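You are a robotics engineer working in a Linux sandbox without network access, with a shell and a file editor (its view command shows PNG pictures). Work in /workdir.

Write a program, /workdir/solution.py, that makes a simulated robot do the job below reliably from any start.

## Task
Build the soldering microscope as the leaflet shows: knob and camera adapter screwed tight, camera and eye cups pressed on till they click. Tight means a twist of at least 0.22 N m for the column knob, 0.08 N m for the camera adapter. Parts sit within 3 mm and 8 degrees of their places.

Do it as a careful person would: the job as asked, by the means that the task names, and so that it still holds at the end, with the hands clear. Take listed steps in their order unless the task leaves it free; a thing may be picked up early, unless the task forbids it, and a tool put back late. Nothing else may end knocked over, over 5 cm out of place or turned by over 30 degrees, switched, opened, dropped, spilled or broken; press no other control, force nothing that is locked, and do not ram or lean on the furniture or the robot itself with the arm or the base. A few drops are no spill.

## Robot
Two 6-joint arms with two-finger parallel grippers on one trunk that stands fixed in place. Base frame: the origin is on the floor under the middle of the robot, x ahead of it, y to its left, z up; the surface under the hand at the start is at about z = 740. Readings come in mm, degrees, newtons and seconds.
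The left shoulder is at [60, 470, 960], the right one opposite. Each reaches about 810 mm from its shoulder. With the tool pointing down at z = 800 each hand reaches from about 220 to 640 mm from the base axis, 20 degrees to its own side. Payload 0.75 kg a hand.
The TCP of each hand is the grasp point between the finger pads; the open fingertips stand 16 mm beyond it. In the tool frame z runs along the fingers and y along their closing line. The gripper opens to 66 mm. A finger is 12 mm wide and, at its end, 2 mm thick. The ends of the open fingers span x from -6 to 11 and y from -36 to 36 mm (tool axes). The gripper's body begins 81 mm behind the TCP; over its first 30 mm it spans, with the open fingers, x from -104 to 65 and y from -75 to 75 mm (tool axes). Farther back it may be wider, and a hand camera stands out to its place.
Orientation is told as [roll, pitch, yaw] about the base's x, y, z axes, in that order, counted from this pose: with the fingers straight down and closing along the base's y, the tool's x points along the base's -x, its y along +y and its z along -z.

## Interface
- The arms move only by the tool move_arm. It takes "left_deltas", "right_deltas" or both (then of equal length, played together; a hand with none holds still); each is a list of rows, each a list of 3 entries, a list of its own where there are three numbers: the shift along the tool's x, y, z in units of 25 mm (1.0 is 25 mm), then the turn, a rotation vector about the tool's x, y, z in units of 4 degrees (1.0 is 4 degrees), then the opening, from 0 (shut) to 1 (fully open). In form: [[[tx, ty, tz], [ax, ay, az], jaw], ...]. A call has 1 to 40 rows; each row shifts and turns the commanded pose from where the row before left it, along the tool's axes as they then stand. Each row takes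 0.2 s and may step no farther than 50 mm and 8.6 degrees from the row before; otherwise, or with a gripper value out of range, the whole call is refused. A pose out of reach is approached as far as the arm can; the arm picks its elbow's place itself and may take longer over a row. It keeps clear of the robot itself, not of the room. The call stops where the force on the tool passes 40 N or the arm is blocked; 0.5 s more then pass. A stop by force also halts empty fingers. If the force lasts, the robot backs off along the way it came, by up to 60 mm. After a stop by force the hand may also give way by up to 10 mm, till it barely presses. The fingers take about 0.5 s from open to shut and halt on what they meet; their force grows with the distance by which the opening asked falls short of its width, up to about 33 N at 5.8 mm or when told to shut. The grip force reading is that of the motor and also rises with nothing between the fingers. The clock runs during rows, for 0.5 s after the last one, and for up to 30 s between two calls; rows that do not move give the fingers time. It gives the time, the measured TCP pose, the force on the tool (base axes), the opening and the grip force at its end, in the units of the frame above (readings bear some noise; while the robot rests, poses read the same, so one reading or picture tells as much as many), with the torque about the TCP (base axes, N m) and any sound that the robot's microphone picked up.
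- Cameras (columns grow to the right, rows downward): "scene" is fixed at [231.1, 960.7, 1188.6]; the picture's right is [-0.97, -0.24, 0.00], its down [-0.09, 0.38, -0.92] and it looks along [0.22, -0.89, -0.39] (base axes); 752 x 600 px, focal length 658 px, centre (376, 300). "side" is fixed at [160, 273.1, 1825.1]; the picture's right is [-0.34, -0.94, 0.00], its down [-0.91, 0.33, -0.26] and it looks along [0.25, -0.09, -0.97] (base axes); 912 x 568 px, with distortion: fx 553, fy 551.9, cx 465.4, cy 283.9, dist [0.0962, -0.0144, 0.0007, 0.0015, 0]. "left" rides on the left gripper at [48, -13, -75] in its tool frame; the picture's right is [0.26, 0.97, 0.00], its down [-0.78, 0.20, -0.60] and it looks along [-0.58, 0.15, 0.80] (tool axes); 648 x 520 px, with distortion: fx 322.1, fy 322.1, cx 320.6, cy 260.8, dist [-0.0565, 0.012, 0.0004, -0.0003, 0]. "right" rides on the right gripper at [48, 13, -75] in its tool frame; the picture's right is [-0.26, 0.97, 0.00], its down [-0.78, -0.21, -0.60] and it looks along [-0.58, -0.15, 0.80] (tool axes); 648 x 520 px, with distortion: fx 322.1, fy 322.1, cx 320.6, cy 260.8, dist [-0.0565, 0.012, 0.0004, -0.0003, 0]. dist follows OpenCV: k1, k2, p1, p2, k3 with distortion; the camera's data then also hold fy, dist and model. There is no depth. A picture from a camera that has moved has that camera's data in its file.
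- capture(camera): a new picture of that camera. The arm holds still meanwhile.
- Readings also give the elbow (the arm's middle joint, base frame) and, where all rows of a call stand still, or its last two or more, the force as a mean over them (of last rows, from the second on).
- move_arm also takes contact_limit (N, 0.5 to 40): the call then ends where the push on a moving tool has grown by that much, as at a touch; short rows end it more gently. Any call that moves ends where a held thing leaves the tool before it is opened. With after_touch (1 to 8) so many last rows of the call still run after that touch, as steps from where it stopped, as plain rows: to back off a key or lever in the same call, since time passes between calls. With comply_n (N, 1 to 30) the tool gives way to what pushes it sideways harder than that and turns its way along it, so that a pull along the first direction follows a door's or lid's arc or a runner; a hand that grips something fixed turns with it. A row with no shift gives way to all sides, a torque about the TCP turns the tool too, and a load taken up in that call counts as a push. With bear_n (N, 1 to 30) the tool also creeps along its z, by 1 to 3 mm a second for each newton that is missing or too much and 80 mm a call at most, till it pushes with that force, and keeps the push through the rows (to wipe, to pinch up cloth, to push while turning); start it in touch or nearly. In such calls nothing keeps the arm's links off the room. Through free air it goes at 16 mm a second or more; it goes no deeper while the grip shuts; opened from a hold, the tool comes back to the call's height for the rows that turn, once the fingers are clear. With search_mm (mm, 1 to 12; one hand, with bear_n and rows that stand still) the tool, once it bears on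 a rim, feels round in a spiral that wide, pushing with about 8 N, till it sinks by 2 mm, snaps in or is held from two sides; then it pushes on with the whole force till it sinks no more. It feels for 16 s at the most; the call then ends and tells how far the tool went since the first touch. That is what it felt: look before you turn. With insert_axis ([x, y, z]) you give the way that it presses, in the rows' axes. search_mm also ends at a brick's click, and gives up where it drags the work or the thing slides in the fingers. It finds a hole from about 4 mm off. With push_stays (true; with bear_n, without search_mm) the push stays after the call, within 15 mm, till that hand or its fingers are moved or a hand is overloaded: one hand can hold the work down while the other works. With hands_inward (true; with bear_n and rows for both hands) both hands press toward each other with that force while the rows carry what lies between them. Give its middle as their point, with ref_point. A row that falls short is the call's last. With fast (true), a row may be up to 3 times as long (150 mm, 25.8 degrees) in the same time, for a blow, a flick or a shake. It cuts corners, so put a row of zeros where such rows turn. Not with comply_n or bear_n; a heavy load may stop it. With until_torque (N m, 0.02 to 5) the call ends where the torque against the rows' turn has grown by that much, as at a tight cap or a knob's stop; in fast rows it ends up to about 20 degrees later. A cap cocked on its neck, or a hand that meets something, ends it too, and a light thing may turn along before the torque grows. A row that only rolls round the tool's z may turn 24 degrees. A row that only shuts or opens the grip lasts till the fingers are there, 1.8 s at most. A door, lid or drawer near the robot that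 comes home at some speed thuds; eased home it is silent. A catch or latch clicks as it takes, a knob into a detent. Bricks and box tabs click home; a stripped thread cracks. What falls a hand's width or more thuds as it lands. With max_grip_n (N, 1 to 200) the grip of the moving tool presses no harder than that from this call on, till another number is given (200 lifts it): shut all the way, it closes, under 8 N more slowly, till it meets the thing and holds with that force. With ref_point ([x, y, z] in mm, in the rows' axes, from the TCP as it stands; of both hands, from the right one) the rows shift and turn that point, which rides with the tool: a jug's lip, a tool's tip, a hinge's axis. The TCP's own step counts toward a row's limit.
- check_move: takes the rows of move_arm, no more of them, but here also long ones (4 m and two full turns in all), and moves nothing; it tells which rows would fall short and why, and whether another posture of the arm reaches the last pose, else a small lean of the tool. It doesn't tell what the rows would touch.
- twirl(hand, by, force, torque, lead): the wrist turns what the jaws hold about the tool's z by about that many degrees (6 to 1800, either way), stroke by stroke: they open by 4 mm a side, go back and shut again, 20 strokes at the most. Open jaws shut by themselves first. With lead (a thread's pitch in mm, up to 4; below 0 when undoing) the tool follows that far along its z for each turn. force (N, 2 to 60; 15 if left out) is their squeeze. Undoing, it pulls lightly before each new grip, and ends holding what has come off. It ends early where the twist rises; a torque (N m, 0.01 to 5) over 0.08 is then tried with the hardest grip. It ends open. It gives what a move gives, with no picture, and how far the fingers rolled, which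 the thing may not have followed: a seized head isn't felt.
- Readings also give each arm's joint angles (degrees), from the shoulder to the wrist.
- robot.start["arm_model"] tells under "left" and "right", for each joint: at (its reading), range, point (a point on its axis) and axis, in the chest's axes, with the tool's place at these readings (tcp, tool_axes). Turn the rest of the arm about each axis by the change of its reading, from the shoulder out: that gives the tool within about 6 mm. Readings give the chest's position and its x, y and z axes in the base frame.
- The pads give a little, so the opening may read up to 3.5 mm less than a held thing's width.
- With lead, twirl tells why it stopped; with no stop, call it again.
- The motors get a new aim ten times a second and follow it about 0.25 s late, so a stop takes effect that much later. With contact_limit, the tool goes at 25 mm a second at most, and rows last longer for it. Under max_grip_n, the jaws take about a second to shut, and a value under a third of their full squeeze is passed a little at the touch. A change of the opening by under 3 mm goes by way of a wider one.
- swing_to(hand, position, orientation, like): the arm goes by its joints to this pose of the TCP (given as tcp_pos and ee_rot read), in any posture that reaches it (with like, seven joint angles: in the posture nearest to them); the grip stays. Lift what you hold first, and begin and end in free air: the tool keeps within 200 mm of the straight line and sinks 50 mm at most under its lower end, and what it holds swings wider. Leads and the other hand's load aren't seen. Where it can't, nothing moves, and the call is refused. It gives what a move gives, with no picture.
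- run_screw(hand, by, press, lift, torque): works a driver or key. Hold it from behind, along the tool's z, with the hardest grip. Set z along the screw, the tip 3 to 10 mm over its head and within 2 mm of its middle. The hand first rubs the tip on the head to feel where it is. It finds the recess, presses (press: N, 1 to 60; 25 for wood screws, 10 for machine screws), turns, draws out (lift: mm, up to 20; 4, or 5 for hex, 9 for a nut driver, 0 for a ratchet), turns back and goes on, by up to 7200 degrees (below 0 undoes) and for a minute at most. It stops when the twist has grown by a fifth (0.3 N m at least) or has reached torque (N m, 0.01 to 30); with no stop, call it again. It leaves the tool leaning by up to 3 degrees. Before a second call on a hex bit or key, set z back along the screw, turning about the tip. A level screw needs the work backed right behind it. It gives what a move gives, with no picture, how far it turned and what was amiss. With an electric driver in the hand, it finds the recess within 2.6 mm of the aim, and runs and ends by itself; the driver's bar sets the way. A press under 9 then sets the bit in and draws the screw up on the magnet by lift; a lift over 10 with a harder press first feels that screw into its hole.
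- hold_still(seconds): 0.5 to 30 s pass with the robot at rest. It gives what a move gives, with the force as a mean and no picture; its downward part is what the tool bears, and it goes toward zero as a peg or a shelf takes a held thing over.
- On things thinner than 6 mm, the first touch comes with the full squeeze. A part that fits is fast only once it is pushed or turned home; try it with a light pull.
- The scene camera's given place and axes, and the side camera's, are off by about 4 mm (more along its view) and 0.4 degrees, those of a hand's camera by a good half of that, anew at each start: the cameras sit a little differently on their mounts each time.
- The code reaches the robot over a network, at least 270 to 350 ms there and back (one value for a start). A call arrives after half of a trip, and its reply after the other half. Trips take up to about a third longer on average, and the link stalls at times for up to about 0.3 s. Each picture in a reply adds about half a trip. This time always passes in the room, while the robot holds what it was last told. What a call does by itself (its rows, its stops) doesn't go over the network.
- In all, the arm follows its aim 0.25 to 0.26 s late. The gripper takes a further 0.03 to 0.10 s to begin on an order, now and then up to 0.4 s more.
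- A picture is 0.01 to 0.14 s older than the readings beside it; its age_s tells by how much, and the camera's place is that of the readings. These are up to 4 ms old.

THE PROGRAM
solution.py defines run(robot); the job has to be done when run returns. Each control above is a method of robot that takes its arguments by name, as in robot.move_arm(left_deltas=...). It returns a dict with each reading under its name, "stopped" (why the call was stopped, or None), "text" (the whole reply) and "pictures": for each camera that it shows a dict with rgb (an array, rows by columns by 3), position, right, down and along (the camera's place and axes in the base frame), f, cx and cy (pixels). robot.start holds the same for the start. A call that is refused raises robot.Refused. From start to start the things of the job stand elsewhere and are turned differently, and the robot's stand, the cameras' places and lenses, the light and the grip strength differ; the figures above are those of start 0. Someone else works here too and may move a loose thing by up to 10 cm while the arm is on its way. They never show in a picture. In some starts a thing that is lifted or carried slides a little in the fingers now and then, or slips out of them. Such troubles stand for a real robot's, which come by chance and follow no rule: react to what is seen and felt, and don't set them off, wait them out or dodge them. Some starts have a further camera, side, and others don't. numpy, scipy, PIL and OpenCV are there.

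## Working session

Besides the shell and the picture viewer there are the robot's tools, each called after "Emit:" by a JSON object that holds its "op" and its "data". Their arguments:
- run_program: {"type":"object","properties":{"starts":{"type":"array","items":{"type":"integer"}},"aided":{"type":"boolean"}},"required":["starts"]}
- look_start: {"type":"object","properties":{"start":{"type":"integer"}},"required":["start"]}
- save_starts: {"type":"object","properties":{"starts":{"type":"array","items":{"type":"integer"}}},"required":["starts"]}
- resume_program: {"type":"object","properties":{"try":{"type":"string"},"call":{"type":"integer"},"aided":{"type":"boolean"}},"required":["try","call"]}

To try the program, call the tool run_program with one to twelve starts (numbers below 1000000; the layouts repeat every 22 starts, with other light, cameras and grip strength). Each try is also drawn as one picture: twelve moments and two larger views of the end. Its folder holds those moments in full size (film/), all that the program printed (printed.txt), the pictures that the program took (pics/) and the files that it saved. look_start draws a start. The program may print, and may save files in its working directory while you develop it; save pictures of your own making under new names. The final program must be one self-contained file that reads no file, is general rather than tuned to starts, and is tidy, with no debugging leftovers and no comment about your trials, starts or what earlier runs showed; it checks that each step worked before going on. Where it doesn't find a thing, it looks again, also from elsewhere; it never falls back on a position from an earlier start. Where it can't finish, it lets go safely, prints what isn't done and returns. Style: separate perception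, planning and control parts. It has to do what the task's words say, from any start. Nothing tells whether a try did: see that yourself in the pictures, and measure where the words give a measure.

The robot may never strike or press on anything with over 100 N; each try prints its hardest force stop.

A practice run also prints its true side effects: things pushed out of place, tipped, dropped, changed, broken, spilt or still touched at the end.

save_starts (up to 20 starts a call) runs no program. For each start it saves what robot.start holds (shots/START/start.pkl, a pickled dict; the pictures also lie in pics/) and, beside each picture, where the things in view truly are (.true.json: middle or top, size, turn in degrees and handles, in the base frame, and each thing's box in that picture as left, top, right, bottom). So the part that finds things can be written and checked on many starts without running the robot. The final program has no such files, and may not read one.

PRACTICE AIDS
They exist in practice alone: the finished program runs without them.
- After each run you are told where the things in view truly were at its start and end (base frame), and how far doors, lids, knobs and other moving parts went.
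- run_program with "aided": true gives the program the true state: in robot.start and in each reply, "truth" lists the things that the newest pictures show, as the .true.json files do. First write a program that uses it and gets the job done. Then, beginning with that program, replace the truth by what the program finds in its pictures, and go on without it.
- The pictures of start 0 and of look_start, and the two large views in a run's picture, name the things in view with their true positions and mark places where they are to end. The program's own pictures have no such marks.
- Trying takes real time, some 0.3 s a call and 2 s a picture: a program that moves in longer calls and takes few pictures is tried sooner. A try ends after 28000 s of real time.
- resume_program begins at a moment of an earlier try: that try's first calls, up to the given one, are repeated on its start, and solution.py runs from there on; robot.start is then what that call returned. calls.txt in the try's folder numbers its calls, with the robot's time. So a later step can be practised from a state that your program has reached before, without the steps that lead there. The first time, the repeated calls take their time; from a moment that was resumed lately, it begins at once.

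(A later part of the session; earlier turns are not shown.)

```bash
cd /workdir && cat src/f_grasps.py
```

```text
# ======================================================================================
# Planning: where the parts belong, how to grip them, and which hand takes them there
# ======================================================================================


class Step:
    """One step of the leaflet: a kind of part and its seat, in the frame of the part that bears it or of the stand.

    The part meets its mate `travel` above the seat; the fingers may let go `drop` above it. A part with a thread
    of some `pitch` is tight at some `twist` (N m).
    """

    def __init__(self, kind, seat, travel, on=None, drop=0.0, pitch=0.0, twist=0.0, clicks=False):
        self.kind, self.seat, self.travel, self.on = kind, seat, travel, on
        self.drop, self.pitch, self.twist, self.clicks = drop, pitch, twist, clicks
        self.mouth, self.locks, self.thing = kind.mouth, clicks or pitch > 0, None

    def bearer(self, world):
        return world.stand if self.on is None else self.on.thing

    def goal(self, world):
        return (world.stand.pose if self.on is None else self.on.frame(world)) @ self.seat

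    def swing(self, world):
        """The turn about its mouth that would set the seated part straight."""
        return yaw_of(inverse(self.thing.pose) @ self.goal(world))

    def way_out(self, world, thing, spare):
        """The shift that takes a part off this mate, or else just up, with some room to spare."""
        seat = self.goal(world) @ pose(self.mouth)
        mouth = apply(inverse(seat), apply(thing.pose, self.mouth if thing.pose[2, 2] > 0 else 2 * thing.kind.middle))
        if norm(mouth[:2]) < 6 and -5 < mouth[2] < self.travel + 5:
            return seat[:3, 2] * (self.travel - mouth[2] + spare)
        return 2 * spare * UP

    def frame(self, world):
        """Pose of the seated part; a round one is given the turn of its seat."""
        goal, actual = self.goal(world), self.thing.pose
        if not self.kind.is_round:
            return actual
        return pose(actual[:3, 3], swing(goal[:3, 2], actual[:3, 2]) @ goal[:3, :3])


def leaflet_steps():
    def on_column(z):
        return pose((COLUMN_X, 0, z))

    sides = (-1, 1)
    light = Step(RING_LIGHT, pose((0, 0, 119.4)), 92.8)
    holder = Step(FOCUS_ARM, pose((0, 0, 165.4)), 46.8)
    zoom = Step(ZOOM, pose((0, 0, -14.2)), 31.6, holder)
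    head = Step(HEAD, pose((0, 0, 69.8)), 8.2, zoom)
    adapter = Step(ADAPTER, pose((12, 0, 31.6)), 5.2, head, pitch=1.0, twist=0.08)
    eyepieces = [Step(EYEPIECE, pose((-16.7, 33 * side, 31.6), rot_y(-30)) @ pose((0, 0, 7.8)), 21.3, head) for side in sides]
    return [Step(PLATE, pose((0, 0, 22.7)), 4.5, drop=2.5),
            *(Step(CLIP, pose((42, 34 * side, BASE_TOP)), 8) for side in sides),
            *(Step(LAMP, pose((0, 69 * side, BASE_TOP), rot_z(-90 * side)), 14) for side in sides),
            light, Step(LENS, pose((0, 0, 5.5)), 10, light), Step(SLEEVE, on_column(143.4), 68.8), holder,
            Step(WASHER, on_column(209.4), 2.8, drop=3.0), Step(KNOB, on_column(213.4), 5.3, pitch=1.25, twist=0.22),
            zoom, head, adapter, Step(CAMERA, pose((0, 0, 32.1)), 5.8, adapter, clicks=True), *eyepieces,
            *(Step(CUP, pose((0, 0, 43.8)), 5.4, eyepiece, clicks=True) for eyepiece in eyepieces)]


ALL_ROUND = range(0, 360, 15)
PAD = np.array([(x, 0, z) for x in np.arange(-8.5, 13) for z in np.arange(-3.5, 17)
                if -1.6 - 0.35 * (16.5 - z) < x < 8.4 + 0.2 * (17.5 - z)])
FINGERTIP = FINGER_SKIN[FINGER_SKIN[:, 2] > -2]
FINGER_SHANK = FINGER_SKIN[FINGER_SKIN[:, 2] <= -2]


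def patch(width, span, tips, frame=None, turns=(0,), cost=0.0, from_below=False, slack=14.0):
    """Grips across a surface that spans a range of heights along the z of a frame: (tool pose, width, opening, contact, cost).

    The fingers lean by any angle and reach down to one of the heights `tips`. They have the surface amid their
    pads or, at some cost, near their ends.
    """
    frames = [pose() if frame is None else frame]
    frames += [frames[0] @ pose(UP * sum(span), rot_x(180))] * from_below
    grips = []
    for lean, roll, tip in itertools.product(range(0, 91, 10), (0, 180), tips):
        axes = rot_y(-lean) @ TOOL_DOWN @ rot_z(roll)
        lowest = min(axes[2] @ TIP_FRONT, axes[2] @ TIP_BACK)
        heights, before = PAD @ axes[2] - lowest + tip, -99.0
        for start, shallow in ((-4, 0.0), (10, 0.8), (14, 2.0)):
            touching = PAD[(heights > span[0]) & (heights < span[1]) & (PAD[:, 2] > start)]
            if len(touching) > 8 and touching.mean(0) @ axes[0] > before + 2:
                before = touching.mean(0) @ axes[0]
                tool = pose((-before, 0, tip - lowest), axes)
                grips += [(base @ pose(rotation=rot_z(turn)) @ tool, width, min(width + slack, FULL_OPENING), touching.mean(0),
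                           cost + shallow + 6 / math.sqrt(len(touching)))
                          for base, turn in itertools.product(frames, turns)]
    return grips


def by_the_tips(grips):
    """Those of some grips that come square at a slim part, drawn back till the fingers barely pass its middle."""
    return [(tool @ pose((contact[2] - 16) * UP), width, opening, contact * [1, 1, 0] + 15.5 * UP, cost + 3)
            for tool, width, opening, contact, cost in grips if abs(tool[2, 2]) < 0.4 and 12 < contact[2] < 15]


def patches(kind):
    along, across = (0, 180), (90, 270)
    if kind is HEAD:
        grips = [patch(58, (9, 32), (11, 17), pose((0, y, 0)), across) for y in (-36, -18, 0, 18, 36)]
        grips += [patch(29.6, (6, 29), (10, 15), pose((-16.7, y, 31.6), rot_y(-30)), ALL_ROUND, 2.0) for y in (-33, 33)]
    elif kind is RING_LIGHT:
        grips = [patch(27.4, (1, 11.7), (2.5,), pose((x, 0, 0)), along) for x in (61, 70)]
        grips += [patch(39.6, (0, 24), (13,), pose(kind.mouth), ALL_ROUND, 0.5)]
        grips += [patch(18.1, (1, 15.4), (5, 9), pose(rot_z(turn) @ (0, 33, 0), rot_z(turn)), along, 3.0, slack=10.0)
                  for turn in (0, -20, -40, 180, 200, 220)]
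    elif kind is FOCUS_ARM:
        grips = patch(37.4, (8, 23), (14.5,), pose((63.2, 0, 21.6), rot_y(-47)), along, slack=8.0)
        grips = [[grip for grip in grips if grip[0][0, 2] > -0.1]]
    elif kind is LAMP:
        grips = [patch(25.6, (0, 15.5), (3,), None, ALL_ROUND, from_below=True),
                 patch(17.6, (16, 40), (18,), None, ALL_ROUND, 0.3, from_below=True),
                 by_the_tips(patch(17.6, (16, 40), (21, 24), None, range(5, 360, 10), from_below=True, slack=8.0))]
    elif kind is CLIP:
        grips = [patch(15.8, (9.7, 15.5), (8, 10.5), None, ALL_ROUND, from_below=True),
                 patch(15.8, (9.7, 15.5), (2, 5), None, (75, 90, 105, 255, 270, 285), 1.0, from_below=True, slack=9.0)]
    else:
        grips = [patch(*{PLATE: (56, (0, 9), (2.5, 3.5), None, across),
                         LENS: (55.6, (10.3, 19), (8, 12)),
                         SLEEVE: (35.6, (0, 22), (3, 8, 13)),
                         WASHER: (37.4, (-0.5, 4.5), (1,)),
                         KNOB: (39.6, (10, 22), (7, 11, 14)),
                         ZOOM: (57.8, (32.2, 69.6), (36, 45, 54)),
                         ADAPTER: (31.3, (0, 31.5), (7, 14, 20)),
                         CAMERA: (44, (8.5, 32), (8, 14, 19)),
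                         EYEPIECE: (29.7, (22, 43.8), (21, 26, 30)),
                         CUP: (34, (0, 13), (1.5, 3, 7))}[kind], from_below=not kind.reversible)]
    return sum(grips, [])


def room_of(field, tools, opening):
    """How much of the wanted clearance the hand has in each of some poses: little at its tips, more behind."""
    body, room = np.r_[BODY_SKIN, WRIST_SKIN], np.full(len(tools), 1.0)
    stages = ((field.coarse, body[::9]), (field.fine, both_fingers(FINGERTIP, opening)),
              (field.coarse, both_fingers(FINGER_SHANK, opening)), (field.coarse, body))
    for measure, points in stages:
        alive = room > LEAST_ROOM
        room[alive] = np.minimum(room[alive], least(measure, tools[alive], points, np.minimum(5.2 - 0.16 * points[:, 2], 18)))
    return room


LEAST_ROOM, GRIP_TWIST = 0.25, 37.0


class Grips:
    """Tool poses in a part's frame, each with the fingers' opening, the width and the place on the pads that they meet, and a cost.

    The part's weight twists a grip about its closing line by the share of `levers` that is upright.
    """

    def __init__(self, poses, openings, widths=0.0, contacts=0.0, costs=0.0, levers=0.0):
        self.poses = poses
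        self.openings, self.widths, self.costs = (np.broadcast_to(values, len(poses)) for values in (openings, widths, costs))
        self.contacts, self.levers = (np.broadcast_to(values, (len(poses), 3)) for values in (contacts, levers))

    def __len__(self):
        return len(self.poses)

    def levers_of(self, point):
        """For each grip, what gives the torque about its closing line of a force at a point of the part."""
        middles = np.einsum("nij,nj->ni", self.poses[:, :3, :3], self.contacts) + self.poses[:, :3, 3]
        return np.cross(self.poses[:, :3, 1], point - middles)


@functools.cache
def grips_of(kind):
    """The ways to hold a kind of part in which the hand gets round it."""
    poses, widths, openings, contacts, costs = (np.array(column) for column in zip(*patches(kind)))
    field = Field(kind.skin.min(0) - 24, kind.skin.max(0) + 24, 2.0).plus(kind.solid)
    keep = least(field.coarse, poses, BODY_SKIN) > 8
    for width, opening in np.unique(np.c_[widths, openings], axis=0):
        for back, gap in ((0, width + 5), *((back, opening) for back in (0, 10, 20, 32, 45))):
            chosen = keep & (widths == width) & (openings == opening)
            keep[chosen] = least(field.fine, poses[chosen], both_fingers(FINGER_SKIN, gap) - back * UP) > (2.5 if gap > width + 12 else 0.5)
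    grips = Grips(poses[keep], openings[keep], widths[keep], contacts[keep], costs[keep])
    grips.levers = grips.levers_of(kind.centre)
    return grips


# Places on the parts that can swing on their seats, and the ways to push there to turn them anticlockwise.
POKES = {RING_LIGHT: [((0, 42, 8), (0, -1, 0))], FOCUS_ARM: [((0, 36.9, 9), (0, -1, 0))],
         HEAD: [((29, 36, 20), (-1, 0, 0)), ((-29, -36, 15), (1, 0, 0))]}


def pokes_at(point, way):
    """Poses of shut fingers whose foremost corner, along a way, is at a point."""
    axes = np.array([rot_z(turn) @ rot_y(-lean) @ TOOL_DOWN @ rot_z(roll)
                     for turn, lean, roll in itertools.product(range(0, 360, 20), range(20, 91, 10), range(0, 360, 45))])
    ends = both_fingers(np.array([TIP_FRONT, TIP_BACK]) + (0, 1.4, 0), 0) @ axes.transpose(0, 2, 1)
    poses = np.array([pose(point - end[(end @ way).argmax()], turn) for end, turn in zip(ends, axes)])
    return Grips(poses, 0.0, costs=3 * (1 - axes[:, :, 2] @ way))


def likenesses(kind, where):
    """The turns, in a part's own frame, after which it looks the same; a round one's first has its y level."""
    start = math.degrees(math.atan2(where[2, 1], where[2, 0])) if kind.is_round else 0.0
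    turns = [pose(rotation=rot_z(start + turn)) for turn in np.arange(0, 360, kind.period or 15)]
    flips = [pose(), pose(2 * kind.middle * UP, rot_x(180))][:1 + kind.reversible]
    return np.array([turn @ flip for flip in flips for turn in turns])


class Site:
    """A pose of a part, with the cost of each grip of each hand there, and the likeness with which it is least.

    The fingers may let go short of it by `leeway`.
    """

    def __init__(self, kind, where, cost=0.0, leeway=0 * UP):
        self.pose, self.cost, self.leeway, self.likenesses = where, cost, leeway, likenesses(kind, where)
        self.costs, self.choice = None, None


class Move:
    """One carry: a hand takes a part, with the tool at `grip` in its frame, lifts it and brings it to the pose `goal`."""

    def __init__(self, thing, grips, source, site, choice, lift, is_final):
        taken, left = source.likenesses[source.choice[choice]], site.likenesses[site.choice[choice]]
        self.thing, self.hand, self.index, self.lift, self.is_final = thing, HANDS[choice[0]], choice[1], lift, is_final
        self.grip, self.goal = taken @ grips.poses[self.index], site.pose @ left @ inverse(taken)
        self.width, self.opening, self.contact = grips.widths[self.index], grips.openings[self.index], grips.contacts[self.index]


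class Bench:
    """The free ground round the stand, on a grid in the mat's frame."""

    CELL = 8.0

    def __init__(self, world, without):
        self.mat = world.mat.pose
        x, y = np.meshgrid(np.arange(BENCH_X[0] + 6, 200, self.CELL), np.arange(-BENCH_Y + 25, BENCH_Y - 25, self.CELL), indexing="ij")
        self.spots = np.stack([x, y, ground_height(x, y)], -1)
        places = apply(self.mat, self.spots + 5 * UP)
        others = [t.solid for t in world.things() if t not in (*without, world.mat)] + world.clutter
        self.room = Solid.union(others).distance(places.reshape(-1, 3), 50.0).reshape(x.shape).astype(np.float32)
        self.room[(self.spots[..., 2] == BASE_TOP) | (cv2.morphologyEx(self.spots[..., 2], cv2.MORPH_GRADIENT, np.ones((3, 3))) > 0)] = 0
        left, right = (np.linalg.norm((places - shoulder(hand))[..., :2], axis=-1) for hand in HANDS)
        self.zones = np.maximum(left, right) / 50, np.abs(left - 470) / 120, np.abs(right - 470) / 120
        self.middle = places.reshape(-1, 3)[self.zones[0].argmin()] + (70, 0, 0)

    def places(self, kind, axes, counts):
        """Poses of a part, turned by `axes`, on level ground: so many within reach of both hands, of the left and of the right."""
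        skin = (kind.skin - kind.middle) @ axes.T
        half = math.ceil(kind.radius / self.CELL)
        footprint = np.zeros((2 * half + 1,) * 2, np.uint8)
        cv2.fillConvexPoly(footprint, cv2.convexHull(np.rint(skin[:, 1::-1] / self.CELL + half).astype(np.int32)), 1)
        room = cv2.erode(self.room, footprint, borderValue=0)
        for zone, count in zip(self.zones, counts):
            costs = np.where(room > 9, zone - room / 22, np.inf)
            for _ in range(count):
                if np.isfinite(costs.min()):
                    spot = self.spots.reshape(-1, 3)[costs.argmin()]
                    costs[np.linalg.norm(self.spots - spot, axis=-1) < 45] = np.inf
                    yield self.mat @ pose(spot - skin[:, 2].min() * UP - axes @ kind.middle, axes)


class Planner:
    """Finds the carries that take a part to its seat, if need be by way of free places on the bench."""

    REGRASP, GOOD_ENOUGH, TOLERABLE = 3.0, 4.0, 11.0
    LIFTS = (0 * UP, 50 * UP)

    def __init__(self, world, calibrations, thing, ignored=(), further=()):
        self.world, self.calibrations, self.thing, self.kind = world, calibrations, thing, thing.kind
        self.grips, self.without = grips_of(thing.kind), [thing, *ignored]
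        self.field = world.field(self.without, further)

    def bench(self):
        return Bench(self.world, self.without)

    @property
    def other_rests(self):
        """Besides upright, the rests that are most like how the part lies, and on a side rather than upside down."""
        rests = [] if self.kind.reversible else self.kind.rests[1:]
        return sorted(rests, key=lambda rest: norm(rest[2] - self.thing.pose[2, :3]) + 3 * abs(rest[2, 2]))[:2]

    def rate(self, site, rises=LIFTS, wanted=True, strokes=False):
        """Rates the grips at a site; the part also has to be in reach when shifted by each of `rises`."""
        grips, frames = self.grips, site.pose @ site.likenesses
        weight = self.kind.weight * (not self.thing.seated)
        twists = np.abs(frames[:, 2, :3] @ grips.levers.T) * weight / GRIP_TWIST
        wanted = wanted & (twists.min(0) < 1)
        tools, twists = frames[:, None] @ grips.poses[wanted], twists[:, wanted]
        openings = np.broadcast_to(grips.openings[wanted], twists.shape)
        costs = np.full((len(HANDS),) + twists.shape, np.inf)
        for index, hand in enumerate(HANDS):
            wrists = tools[..., :3, 3] - WRIST_TO_TCP * tools[..., :3, 2]
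            chosen = (twists < 1) & (wrists[..., 2] > TABLE_Z + 70) & (np.linalg.norm(wrists - shoulder(hand), axis=-1) < 625)
            if chosen.any():
                poses = np.array([tools[chosen] + pose(rise) - pose() for rise in rises] + [tools[chosen] @ pose(-40 * UP)])
                postures = self.calibrations[hand].rough_joints(poses)
                twisted = (np.ptp(np.nan_to_num(postures), axis=0).max(-1) > 50) | (strokes & (np.abs(postures[0, :, 5]) > 140))
                strain = np.fmax(gravity_loads(hand, postures[0])[:, 0] - 0.88, 0) / 0.04
                costs[index, chosen] = np.where(twisted, np.inf, awkwardness(postures).max(0) + 2 * twists[chosen] ** 2 + weight * strain ** 2)
        for opening in np.unique(grips.openings):
            chosen = np.isfinite(costs).any(0) & (openings == opening)
            room = room_of(self.field, tools[chosen] + pose(site.leeway) - pose(), opening)
            costs[:, chosen] += np.where(room > LEAST_ROOM, 5 * (1 - room) ** 2, np.inf)
        if strokes:
            ahead = np.maximum.accumulate([np.roll(costs, k, 1) for k in range(8)])
            costs = np.min([ahead[k] + 14 / k - 2 for k in range(2, 8)], 0)
        site.costs, site.choice = np.full((len(HANDS), len(grips)), np.inf), np.zeros((len(HANDS), len(grips)), int)
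        site.costs[:, wanted], site.choice[:, wanted] = costs.min(1) + grips.costs[wanted] / 2, costs.argmin(1)
        return site

    def source(self, lift):
        """The site where the part is; grips like those that have failed cost more."""
        source = self.rate(Site(self.kind, self.thing.pose), (0 * UP, lift))
        for failed in self.thing.shunned:
            alike = (self.grips.poses[:, :3, :3] * self.grips.poses[failed.index, :3, :3]).sum((1, 2)) - 3
            source.costs[HANDS.index(failed.hand)] += 2.5 * np.exp(6 * alike)
        return source

    def stops(self, rests, wanted=True, leeway=0.0):
        """Rated sites where the part can be set down."""
        sites = []
        for rest in rests:
            alike = self.kind.is_round and abs(rest[2, 2]) > 0.99
            for yaw in range(0, 1 if alike else int(self.kind.period or 360), 30):
                sites += [self.rate(Site(self.kind, place, self.REGRASP + 2 * (rest[2, 2] < 0.99), leeway * UP), wanted=wanted)
                          for place in self.bench.places(self.kind, rot_z(yaw) @ rest, (7, 3, 3) if alike else (3, 1, 1))]
        return sites

    def best_carry(self, source, options, lift, target=None):
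        """The least cost and its carry, given sites with the cost of each grip from there on; no carry if it is infinite."""
        cost, site, costs = min((((source.costs + costs).min(), site, costs) for site, costs in options),
                                key=lambda option: option[0], default=(np.inf, None, None))
        if np.isinf(cost):
            return cost, None
        choice = np.unravel_index((source.costs + costs).argmin(), source.costs.shape)
        return cost, Move(self.thing, self.grips, source, site, choice, lift, site is target)

    def plan(self, step):
        """The cost of the best way to the seat of a step, and its first carry."""
        seat, lift = step.goal(self.world), step.way_out(self.world, self.thing, 25.0)
        source, target = self.source(lift), Site(self.kind, seat, leeway=step.drop * seat[:3, 2])
        self.rate(target, (0 * UP, (step.travel + 25) * seat[:3, 2]), strokes=step.pitch > 0)
        target.costs += (self.grips.levers_of(step.mouth)[:, 2] / 35) ** 2
        usable = np.isfinite(np.minimum(source.costs, target.costs)).any(0)
        options, onward, upright = [(target, target.costs)], target.costs, self.kind.rests[:1]
        for rests, wanted, rounds, enough in ((upright, usable, 1, self.GOOD_ENOUGH), (upright + self.other_rests, True, 3, self.TOLERABLE)):
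            if (source.costs + onward).min() > enough and np.isfinite(source.costs.min() + target.costs.min()):
                stops = self.stops(rests, wanted)
                for _ in range(rounds):
                    options += [(site, site.costs + site.cost + (site.costs + onward).min()) for site in stops]
                    onward = np.min([costs for _, costs in options], 0)
        return self.best_carry(source, options, lift, target)

    def make_way(self, step):
        """A carry that takes a loose part out of the way, where that opens a way to the seat; else None."""
        points = np.array([self.thing.middle, self.bench.middle, step.goal(self.world)[:3, 3]])
        others = [t for t in self.world.loose() if t is not self.thing]
        others.sort(key=lambda t: t.solid.distance(points, 999).min())
        for count in range(1, min(len(others), 8) + 1):
            if Planner(self.world, self.calibrations, self.thing, others[:count]).plan(step)[1] is not None:
                moves = (Planner(self.world, self.calibrations, t).set_aside(points) for t in others[count - 1::-1])
                return next(filter(None, moves), None)
        return None

    def set_aside(self, points):
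        """A carry to a place well away from some points, best on the side of the hand that is nearer the stand."""
        source = self.source(self.LIFTS[1])
        far = np.array([[norm(self.world.stand.middle - shoulder(hand)) / 100] for hand in HANDS])
        stops = self.stops(self.kind.rests[:1] + self.other_rests[:1], np.isfinite(source.costs).any(0))
        options = [(site, site.costs + site.cost + far) for site in stops if np.linalg.norm(points - site.pose[:3, 3], axis=1).min() > 150]
        return self.best_carry(source, options, self.LIFTS[1])[1]

    def put_away(self, hand, place, opening):
        """A pose on the bench at which a hand can leave the part, which it holds at a place in its tool frame."""
        self.grips = Grips(inverse(place)[None], opening)
        hand, as_held = HANDS.index(hand), self.thing.pose[:3, :3]
        for rests, leeway in ((self.kind.rests[:1] + self.other_rests, 5.0), (self.kind.rests[:1] + [as_held], 18.0)):
            site = min(self.stops(rests, leeway=leeway), key=lambda site: site.cost + site.costs[hand, 0], default=None)
            if site is not None and np.isfinite(site.costs[hand, 0]):
                return shifted(site.pose @ site.likenesses[site.choice[hand, 0]], (leeway - 5.0) * UP)
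        raise Setback(f"there is no room to put the {self.kind.name} down")

    def in_place(self, hands, strokes=False):
        """The best grip, by one of some hands, of the part where it is seated; None if there is none."""
        site = self.rate(Site(self.kind, self.thing.pose), (0 * UP,), strokes=strokes)
        return self.best_carry(site, [(site, [[0 if hand in hands else np.inf] for hand in HANDS])], 0 * UP)[1]

    def poke(self, turn):
        """The best pose of shut fingers to turn the seated part one way, with the way back as its lift; None if there is none."""
        self.field, options = self.field.plus(self.thing.solid), []
        for point, way in np.array(POKES[self.kind]) * [1, np.sign(turn), 1]:
            self.grips, away = pokes_at(point, way), -self.thing.pose[:3, :3] @ way
            site = self.rate(Site(self.kind, self.thing.pose, leeway=4 * away), (0 * UP, 35 * away))
            options.append(self.best_carry(site, [(site, 0.0)], away))
        return min(options, key=lambda option: option[0])[1]
```

```bash
cd /workdir && cat src/k_job.py src/i_handling.py
```

```text
# ======================================================================================
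# The job: building step by step
# ======================================================================================


class Builder:
    """Takes the steps of the leaflet one by one, and tries again after a setback."""

    ATTEMPTS, STRAIGHT = 8, {FOCUS_ARM: 0.7, HEAD: 1.5, RING_LIGHT: 0.9}

    def __init__(self, robot):
        self.shop, self.steps = Workshop(robot), leaflet_steps()
        self.world, self.arms, self.handler = self.shop.world, self.shop.arms, Handler(self.shop)
        self.troubles, self.move = (Setback, robot.Refused, np.linalg.LinAlgError), None

    def plan(self, step):
        """The next carry for a step: of the handiest part of its kind, or else of a part that is in the way."""
        things = [t for t in self.world.loose() if t.kind is step.kind]
        if not things:
            raise Setback(f"no {step.kind.name} has been found")
        planners = [self.shop.planner(thing) for thing in things]
        move = min((planner.plan(step) for planner in planners), key=lambda option: option[0])[1]
        move = move or next(filter(None, (planner.make_way(step) for planner in planners)), None)
        if move is None:
            raise self.handler.lose(things[0], "seems to lie where no hand can take it")
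        return move

    def take_again(self, step):
        """Takes hold of a part that sits on its mate, but not yet fast; returns the arm."""
        thing, goal = step.thing, step.goal(self.world)
        height = apply(inverse(goal), thing.middle)[2] - thing.kind.middle[2]
        thing.pose = goal @ pose(np.clip(height, 0, step.travel) * UP)
        thing.allow(spread((0.5, 0.5, 1.0), 0.7))
        move = self.move = self.shop.planner(thing).in_place(HANDS, strokes=step.pitch > 0)
        if move is None:
            raise Setback(f"no hand can take hold of the {thing.kind.name} again")
        arm = self.shop.take_arm(move.hand)
        arm.hold = Hold(thing, self.handler.close_on(arm, move, lambda: self.shop.look(arm, [thing], shaken=True)), move.contact)
        return arm

    def carry(self, step):
        """Carries a part for a step to its seat, by way of the bench if need be."""
        if step.thing is not None and step.thing.is_caught:
            return Fitting(self.handler, self.take_again(step), step, step.goal(self.world)).run()
        for _ in range(8):
            move = self.move = self.plan(step)
            note("==", move.thing.kind.name, move.hand, move.is_final, move.width, angle_between((move.goal @ move.grip)[:3, 2], -UP))
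            arm = self.handler.pick(move)
            if arm is not None and move.is_final:
                step.thing = move.thing
                return Fitting(self.handler, arm, step, move.goal).run()
            if arm is not None:
                self.handler.set_down(arm, move.goal)
        raise Setback(f"the {step.kind.name} does not get to its place")

    def free_hands(self, step):
        """Gets the hands free after a setback; a part that is held and not fast goes back on the bench."""
        handler = self.handler
        for arm in sorted(self.arms.values(), key=lambda arm: arm.held is not None):
            if arm.held is not None and handler.is_empty(arm):
                handler.lose(arm.held, "has fallen")
                arm.hold = None
            if arm.held is not None and not arm.held.is_caught:
                arm.relax()
                arm.glide(shifted(arm.tool, step.way_out(self.world, arm.held, 20.0)))
                self.shop.park(arm.partner)
                handler.look(arm)
                handler.set_down(arm, self.shop.planner(arm.held).put_away(arm.hand, arm.hold.place, handler.moves[arm.hand].opening))
            elif arm.jaw == 0 or arm.held is not None or self.shop.space(arm).gap(arm.q) < 5:
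                handler.let_go(arm)

    def find_strays(self, step, attempt):
        """Looks for parts that went astray: round where they were, and then, if the step needs one, all over the table."""
        point, self.handler.astray = self.handler.astray, None
        if point is not None:
            self.shop.search(point, 45 * attempt)
            note("searched", [t.kind.name for t in self.world.parts if t.pose is None])
        if any(t.kind is step.kind and t.pose is None for t in self.world.parts):
            self.shop.search(None, 70 * (attempt + 1))
            note("surveyed", [t.kind.name for t in self.world.parts if t.pose is None])

    def do(self, step):
        for attempt in range(self.ATTEMPTS):
            try:
                self.move = None
                if attempt:
                    self.free_hands(step)
                self.find_strays(step, attempt)
                return self.carry(step)
            except self.troubles as trouble:
                note("SETBACK", trouble)
                print(f"Trying again: {trouble}.")
                if self.move is not None and self.move.thing.pose is not None:
                    self.move.thing.shunned.append(self.move)
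        raise Setback(f"the {step.kind.name} could not be fitted")

    def set_straight(self):
        """Turns back the parts that have swung on their seats during the work."""
        for _ in range(3):
            self.shop.review()
            swung = [step for kind, most in self.STRAIGHT.items() for step in self.steps
                     if step.kind is kind and abs(step.swing(self.world)) > most]
            note("review", FIT, [round(step.swing(self.world), 1) for step in self.steps if step.kind in self.STRAIGHT], yaws())
            if not swung:
                return
            for step in swung:
                try:
                    self.handler.straighten(step)
                except self.troubles as trouble:
                    note("SETBACK", trouble)
                    print(f"Trying again: {trouble}.")
                    self.free_hands(step)

    def build(self):
        self.shop.take_stock()
        for step in self.steps:
            self.do(step)
        self.set_straight()

    def leave(self):
        """Lets go safely, takes the hands away and tells what is not done."""
        undone = [step for step in self.steps if step.thing is None or not step.thing.seated]
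        actions = [functools.partial(self.free_hands, step) for step in undone[:1]]
        for action in actions + [functools.partial(self.shop.park, arm) for arm in self.arms.values()]:
            try:
                if self.world.fixtures is not None:
                    action()
            except self.troubles as trouble:
                print(f"While taking the hands away: {trouble}.")
        print(f"Not fitted: {', '.join(step.kind.name for step in undone)}." if undone else "The microscope is built.")


def run(robot):
    builder = Builder(robot)
    try:
        builder.build()
    except builder.troubles as trouble:
        print(f"Giving up: {trouble}.")
    builder.leave()
# ======================================================================================
# Control: taking hold of parts and putting them down
# ======================================================================================


class Handler:
    """Picks, carries and pushes parts; it knows each hand's latest move, and where a part went astray."""

    def __init__(self, shop):
        self.shop, self.world = shop, shop.world
        self.moves, self.astray = {}, None

    def lose(self, thing, why):
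        self.astray, thing.pose, thing.is_caught = thing.middle, None, False
        return Setback(f"the {thing.kind.name} {why}")

    def is_empty(self, arm):
        return arm.opening < self.moves[arm.hand].width - 6

    def inspect(self, arm, thing, earlier=()):
        """Looks at a loose part and at those round it, and notes which are no longer there."""
        others = [t for t in self.world.loose() if t is not thing]
        others = sorted(others, key=lambda t: norm(t.middle - thing.middle))[:0 if earlier else 3]
        for loose in (thing, *others):
            self.world.loosen(loose, 2.0 if loose is thing else 0.7)
        fit = self.shop.look(arm, [thing, *others], earlier=earlier)
        note("inspect", thing, fit, *[f"{t.kind.name} {fit.tally([t])}" for t in others])
        for loose in (thing, *others):
            if fit.misses(loose, fit.views[:1], 0.45 if loose is thing else 0.25):
                raise self.lose(loose, "is not where it was")
        return fit.views[0]

    def close_on(self, arm, move, look):
        """Brings the fingers round a part, with a look on the way, and shuts them; returns its pose in the tool frame."""
        thing, self.moves[arm.hand], arm.jaw = move.thing, move, move.opening / FULL_OPENING

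        def tool(back):
            return shifted(thing.pose @ move.grip @ pose(-back * UP), -1.5 * (thing.kind is WASHER) * UP)

        self.shop.go(arm, [tool(back) for back in (45, 60, 80)])
        if norm(arm.tool[:3, 3] - tool(0)[:3, 3]) > 54:
            arm.glide(tool(45), 10.0)
        run_up = RunUp(arm, tool(10), -tool(0)[:3, 2])
        run_up.to(tool(28))
        arm.learn(tool(28), 0.9)
        look()
        for _ in range(3):
            run_up.to(tool(0))
            miss = twist_between(tool(0), arm.tool)[:3]
            note("in", miss, arm.stopped or "")
            if not 1.6 < norm(miss) < 7 or arm.stopped:
                break
            arm.learn(tool(0), 0.7)
        if norm(miss) > 3.5:
            raise Setback(f"the fingers do not get round the {thing.kind.name}")
        place = inverse(arm.tool) @ thing.pose
        arm.set_jaw(0, 5)
        note("shut", move.width, arm.opening)
        if not -4.5 < arm.opening - move.width < 2.5:
            raise Setback(f"the fingers have not closed on the {thing.kind.name}")
        return shifted(place, [0, -apply(place, move.grip[:3, 3])[1], 0])

    def pick(self, move):
        """Takes a part up; returns the arm, or None if the part lies otherwise than was thought."""
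        thing, planned, tool = move.thing, move.thing.pose, move.thing.pose @ move.grip
        arm = self.shop.take_arm(move.hand)
        arm.jaw = move.opening / FULL_OPENING
        sight, side = (tool @ arm.calibration.mount)[:3, 2], tool[:3, 1]
        slant = sight * [0.7, 0.7, 1] + side * math.copysign(0.6, side @ (thing.middle - shoulder(arm.hand))) - 0.2 * UP
        near = arm.calibration.joints(tool @ pose(-30 * UP))
        self.shop.face(arm, thing.middle, np.add((150, 200, 280), thing.kind.radius), slant, near)
        far = self.inspect(arm, thing)
        if thing.kind.difference(planned, thing.pose) > 6:
            return None
        arm.hold = Hold(thing, self.close_on(arm, move, lambda: self.inspect(arm, thing, [far])), move.contact)
        arm.glide(shifted(arm.tool, move.lift))
        self.look(arm)
        note("held", thing, FIT, twist_between(arm.hold.rest, arm.hold.place))
        return arm

    def look(self, arm, helper=None, shaken=False):
        """Looks at a held part, and makes sure that it is still there."""
        self.shop.look(arm, (), helper, shaken=shaken)
        if self.is_empty(arm):
            raise Slip(f"the {arm.held.kind.name} has slipped from the fingers")

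    def let_go(self, arm):
        arm.relax()
        arm.hold = None
        arm.set_jaw(self.moves[arm.hand].opening if arm.hand in self.moves else arm.opening, 4)
        arm.glide(arm.tool @ pose(-38 * UP), 10.0)

    def set_down(self, arm, goal):
        thing = arm.held

        def tool(rise):
            return shifted(goal, rise * UP) @ inverse(arm.hold.place)

        self.shop.go(arm, [tool(rise) for rise in (30, 50, 80)])
        self.look(arm)
        arm.glide(tool(-1.0), 7.0)
        for _ in range(2):
            if thing.pose[2, 3] > goal[2, 3] + 1.5:
                arm.glide(tool(-2.0), 3.0)
        note("down", twist_between(tool(0), arm.tool), arm.force)
        self.let_go(arm)
        self.inspect(arm, thing)

    def steady(self, arm, thing, choices):
        """A hand takes hold of a seated part, clear of the first set of solids that allows it; tells whether it could."""
        move = next(filter(None, (self.shop.planner(thing, solids).in_place([arm.hand]) for solids in choices)), None)
        if move is not None:
            note("steady", move.width, (thing.pose @ move.grip)[:3, 2], move.grip[:3, 3])
            self.close_on(arm, move, lambda: self.shop.look(arm, [thing]))
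        return move is not None

    def straighten(self, step):
        """Turns a seated part that has swung aside back to its place, with the tips of shut fingers."""
        thing, move = step.thing, self.shop.planner(step.thing).poke(step.swing(self.world))
        if move is None:
            raise Setback(f"the {thing.kind.name} cannot be set straight")
        arm = self.shop.take_arm(move.hand)
        self.moves[arm.hand], arm.jaw = move, 0.0

        def tool(back):
            straight = turned_about(thing.pose, apply(thing.pose, step.mouth), rot_z(step.swing(self.world)))
            return shifted(straight @ move.grip, back * move.lift)

        def swung():
            return (thing.pose @ move.grip - tool(0))[:3, 3] @ move.lift

        self.shop.go(arm, [tool(swung() + back) for back in (22, 35)])
        run_up, aim = RunUp(arm, tool(0), move.lift), 0.0
        run_up.to(tool(swung() + 7))
        arm.learn(tool(swung() + 7), 0.8)
        for attempt in range(4):
            self.shop.look(arm, [thing], shaken=True)
            note("poke", thing, FIT, step.swing(self.world), swung(), twist_between(tool(0), arm.tool)[:3], arm.force, yaws())
            if swung() < 0.6:
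                break
            aim = max(aim - 0.7 * swung() * (attempt > 0), -4.0)
            run_up.to(tool(aim))
        arm.glide(tool(swung() + 25), 8.0)
```

```bash
cd /workdir && cat src/j_fitting.py
```

```text
# ======================================================================================
# Control: fitting a part to its mate
# ======================================================================================


class Mating:
    """A part on its way to the pose `goal` at its seat; its places are those of its mouth, in a frame at the mate's entrance."""

    def __init__(self, world, step, goal):
        self.world, self.step, self.thing = world, step, step.thing
        self.mouth = inverse(goal) @ step.goal(world) @ pose(step.mouth)
        self.dip, self.guided = (7.5, 3.0) if step.travel > 40 else (min(5.0, step.travel + 1), min(1.8, 0.55 * step.travel))

    @property
    def gate(self):
        return self.step.goal(self.world) @ pose(self.step.mouth + self.step.travel * UP)

    @property
    def axis(self):
        return self.gate[:3, 2]

    @property
    def state(self):
        return inverse(self.gate) @ self.thing.pose @ self.mouth

    @property
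    def aside(self):
        return norm(self.state[:2, 3])

    @property
    def depth(self):
        return -self.state[2, 3]

    @property
    def height(self):
        """How far the part is from its seat."""
        return self.step.travel - self.depth

    @property
    def is_home(self):
        return abs(self.height) < 2 and self.aside < 2.2 and norm(vec_of(self.state[:3, :3])) < 6

    def has_entered(self, margin=0.0):
        """Whether the mate guides the part, or else the part is so well over it that it may be let go."""
        if self.step.drop > self.step.travel:
            return (self.aside < 0.6 + margin and self.depth > -3.5) or (self.aside < 1.6 and self.depth > 0.6)
        return self.aside < 2.5 + 0.3 * self.depth and self.depth > self.guided + margin

    def place(self, height, aside=(0, 0), turn=None):
        """The part's pose with its mouth at some height over the entrance."""
        return self.gate @ pose((*aside, height), turn) @ inverse(self.mouth)


class Strokes:
    """Turns a part on its thread by arcs about the thread's axis, with a new grip for each."""

    def __init__(self, arm, mating, opening):
        self.arm, self.mating, self.opening = arm, mating, opening
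        self.grip, self.turned = inverse(arm.hold.place), 0.0
        self.first, self.last = 0, 0

    def tool(self, turn):
        sunk = min(self.turned / 360 * self.mating.step.pitch + 0.4, self.mating.step.travel)
        return self.mating.place(-sunk, turn=rot_z(turn)) @ self.grip

    @property
    def at(self):
        return yaw_of(inverse(self.mating.gate) @ self.arm.tool @ inverse(self.grip) @ self.mating.mouth)

    def limit(self, space, way, most):
        """How far the hand can go round one way, in reach and with room."""
        turn, before = 0, self.arm.q
        while abs(turn) < most:
            tool = self.tool(turn + way)
            q, low = space.reach(tool), shifted(tool, -self.mating.step.travel * self.mating.axis)
            if q is None or np.abs(q - before).max() > 26 or awkwardness(q) > 2.8 or room_of(space.field, low[None], self.opening)[0] < LEAST_ROOM:
                break
            turn, before = turn + way, q
        return turn

    def find_range(self, space):
        self.last = self.limit(space, -5, 90)
        self.first = self.limit(space, 5, 115 + self.last)

    def sweep(self, share):
        """The room that the arm takes on a share of its range."""
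        tools = [self.tool(turn) for turn in np.linspace(self.first * share, self.last * share, 6)]
        return [arm_solid(self.arm.hand, self.arm.calibration.rough_joints(tool), tool, self.opening) for tool in tools]

    def arc(self, end, pace):
        """Postures on the way to a turn, at most `pace` degrees apart, and closer where the wrist swings fast."""
        turns = np.linspace(self.at, end, 25)
        postures = self.arm.calibration.rough_joints(np.array([self.tool(turn) for turn in turns]))
        length = np.r_[0, np.cumsum(np.fmax(np.abs(np.diff(turns)) / pace, np.abs(np.diff(postures, axis=0)).max(1) / 13) + 1e-9)]
        return self.arm.postures_along([self.tool(turn) for turn in np.interp(eased(length[-1]) * length[-1], length, turns)])

    def turn(self, press=0.0, pace=6.0, **options):
        """Grips the part and turns it on; returns how far."""
        arm, start = self.arm, self.at
        arm.jaw = 0.0
        arm.push(self.arc(self.last, pace), -press * self.mating.axis, wait=1, **options)
        self.turned += start - self.at
        return start - self.at

    def go_back(self):
        arm, goal = self.arm, self.tool(self.first)
        arm.jaw = self.opening / FULL_OPENING
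        arm.follow(self.arc(self.first, 7.0), wait=1)
        for _ in range(2):
            if norm(twist_between(goal, arm.tool)[:3]) > 3.5:
                note("  back", twist_between(goal, arm.tool)[:3], arm.stopped or "")
                arm.learn(goal, 0.5)
                RunUp(arm, goal, self.mating.axis).to(goal)


class Fitting(Mating):
    """One hand brings the part that it holds home, while the other watches or holds the work."""

    def __init__(self, handler, arm, step, goal):
        super().__init__(handler.world, step, goal)
        self.handler, self.shop, self.arm = handler, handler.shop, arm
        self.helper, self.run_up, self.name = None, None, step.kind.name
        arm.sounds.clear()

    def tool(self, height, aside=(0, 0)):
        return self.place(height, aside) @ inverse(self.arm.hold.place)

    @property
    def has_clicked(self):
        return self.arm.sounds[-1:] in (["snap"], ["click"])

    def look(self, shaken=False):
        self.handler.look(self.arm, self.helper, shaken)

    def hover(self):
        """Brings the part's mouth close over its mate, and the other hand's camera beside it."""
        self.shop.go(self.arm, [self.tool(height) for height in (30, 45)])
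        self.look()
        tell(self, "above", FIT)
        self.helper = self.shop.watch(self.arm, self.gate[:3, 3] + 8 * self.axis)
        self.run_up = RunUp(self.arm, self.tool(0), self.axis)
        for height, gain in ((15, 0.9), (4, 0.7)):
            self.run_up.to(self.tool(height))
            self.arm.learn(self.tool(height), gain)
            self.look()
            tell(self, "hover", FIT)

    def enter(self):
        """Dips the part's mouth at its mate till it goes in."""
        step, random = self.step, np.random.default_rng(0)
        for attempt in range(14):
            aside = random.normal(size=2) * 0.06 * attempt * (step.drop < step.travel)
            self.run_up.to(self.tool(-self.dip, aside))
            tell(self, "try", aside)
            if self.has_entered(0.4) or attempt % 3 == 1:
                self.look(shaken=True)
                tell(self, "look", FIT)
                if self.has_entered(0.04 * attempt * (step.drop > step.travel)):
                    return
            self.arm.learn(self.tool(0, aside), 0.6, self.axis)
        raise Setback(f"the {self.name} does not go in")

    def slide_home(self):
        """Lowers the part along its mate in short moves, backing off where it sticks; tells whether it stayed on it."""
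        arm, step, sticks = self.arm, self.step, 0
        while self.height > 4 and sticks < 3:
            depth = min(self.depth + 20, step.travel - 1)
            arm.press(self.tool(-depth), step=6.0)
            tell(self, "slid")
            if self.depth < depth - 5 or self.aside > 4:
                sticks += 1
                arm.press(self.tool(2 - self.depth, self.state[:2, 3] / 2))
                self.look(shaken=True)
                tell(self, "stuck", FIT)
                if self.depth < 6 or self.aside > 8:
                    return False
            elif depth == step.travel - 1:
                break
        for _ in range(2 * (sticks < 3)):
            if self.height > step.drop + 0.3:
                arm.press(self.tool(-step.travel - 1.5), -3 * self.axis)
                tell(self, "pressed")
        return True

    def insert(self):
        for _ in range(3):
            self.enter()
            if self.slide_home():
                return True
            self.arm.glide(shifted(self.arm.tool, max(self.depth + 8, 0) * self.axis), 6.0)
        raise Setback(f"the {self.name} sticks")

    def touch(self):
        """Centres the part over a mate that may hold it from the first touch on, and sets it on lightly."""
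        for _ in range(4):
            self.run_up.to(self.tool(4))
            tell(self, "hop")
            miss = self.aside
            self.arm.learn(self.tool(4), 0.6)
            if miss < 0.6:
                break
        self.look()
        tell(self, "look", FIT)
        self.run_up.to(self.tool(-1.5))
        tell(self, "touch")
        self.look(shaken=True)
        tell(self, "look", FIT, yaws())

    def snap(self):
        """Presses the part on, harder each time, till it clicks; tells whether it did, or is fully on all the same."""
        arm, self.thing.is_caught = self.arm, True
        for force in (0, 4, 7, 10, 13):
            if self.has_clicked:
                return True
            arm.press(self.tool(-self.step.travel), -force * self.axis)
            tell(self, "press", force)
            if not self.has_clicked:
                self.look(shaken=True)
                tell(self, "look", FIT, yaws())
            if self.aside > 4:
                self.thing.is_caught = False
                raise Setback(f"the {self.name} has slid off its seat")
        return self.has_clicked or self.height < 1.5

    def screw(self):
        """Turns the part down its thread; tells whether its twist has then stopped three strokes running.

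        A bearer that would turn along is held by the other hand or else pressed on its seat.
        """
        arm, step, self.helper, self.thing.is_caught = self.arm, self.step, None, True
        strokes, press, stops = Strokes(arm, self, self.handler.moves[arm.hand].opening), 0.0, 0
        if step.on is not None:
            strokes.find_range(self.shop.space(arm, alone=True))
            press = 14.0 * (not self.handler.steady(arm.partner, step.on.thing, map(strokes.sweep, (1.0, 0.7, 0.4, 0.0))))
        if arm.partner.jaw > 0:
            self.shop.park(arm.partner)
        strokes.find_range(self.shop.space(arm))
        note("range", strokes.first, strokes.last, press)
        if strokes.first - strokes.last < 20:
            raise Setback(f"there is no room to turn the {self.name}")
        strokes.turn(max(press, 2.0))
        tell(self, "turn")
        while stops < 3 and strokes.turned < 360 * (step.travel / step.pitch + 3):
            strokes.go_back()
            turned = strokes.turn(press, 3.0 if stops else 6.0, until_torque=step.twist + 0.08)
            tell(self, "turn", strokes.turned, turned, arm.opening, arm.torque * 100, yaws(arm))
            if self.handler.is_empty(arm):
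                return False
            stops = 1 + stops * (turned < 10) if "torque" in (arm.stopped or "") else 0
        self.strokes = strokes
        return stops == 3

    def confirm(self):
        """Looks at the part that was let go, if need be from elsewhere too, and makes sure that it sits in its place."""
        arm, step, thing = self.arm, self.step, self.thing
        for turn in (None, 40, -40):
            thing.pose = self.place(-step.travel)
            thing.allow(spread(1.5, 2.0))
            if turn is not None:
                sight = rot_z(turn) @ unit((thing.middle - shoulder(arm.hand)) * [1, 1, 0]) - 0.6 * UP
                self.shop.face(arm, thing.middle, np.add((130, 180, 250), thing.kind.radius), sight)
            fit = self.shop.look(arm, [thing], self.helper, shaken=True)
            tell(self, "left", FIT, yaws())
            if fit.support(thing) > 0.6 and self.is_home:
                return
        tilts = [None] + [rot_vec(rot_z(turn) @ (10, 0, 0)) for turn in (0, 90, 180, 270)]
        places = [self.place(height, turn=tilt) for height in np.linspace(-step.travel, 0, 3) for tilt in tilts]
        if best_place(thing, places, spread(2.5, 4.0), fit.views, self.world) < 0.5:
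            raise self.handler.lose(thing, "is not in its place")
        tell(self, "found")
        thing.is_caught = step.locks and self.aside < 2.5 and self.depth > -1
        raise Setback(f"the {self.name} does not sit right")

    def bring_home(self):
        """Puts the part on its mate and makes it fast; tells whether that seems done."""
        if not self.thing.is_caught:
            self.hover()
            if not self.step.locks:
                return self.insert()
            self.touch()
        return self.snap() if self.step.clicks else self.screw()

    def run(self):
        try:
            is_fast = self.bring_home()
        except Slip:
            if self.aside > 10 or self.depth < -8:
                raise
            is_fast = self.has_clicked or not self.step.locks
        for arm in (self.arm, self.arm.partner):
            if arm.jaw == 0 or arm.hold is not None:
                self.handler.let_go(arm)
        self.confirm()
        if not is_fast or (self.step.clicks and self.arm.sounds[-1:] == ["pop"]):
            self.thing.is_caught = True
            raise Setback(f"the {self.name} is not fast")
        self.thing.seat_on(self.step.bearer(self.world), self.place(-self.step.travel))
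```

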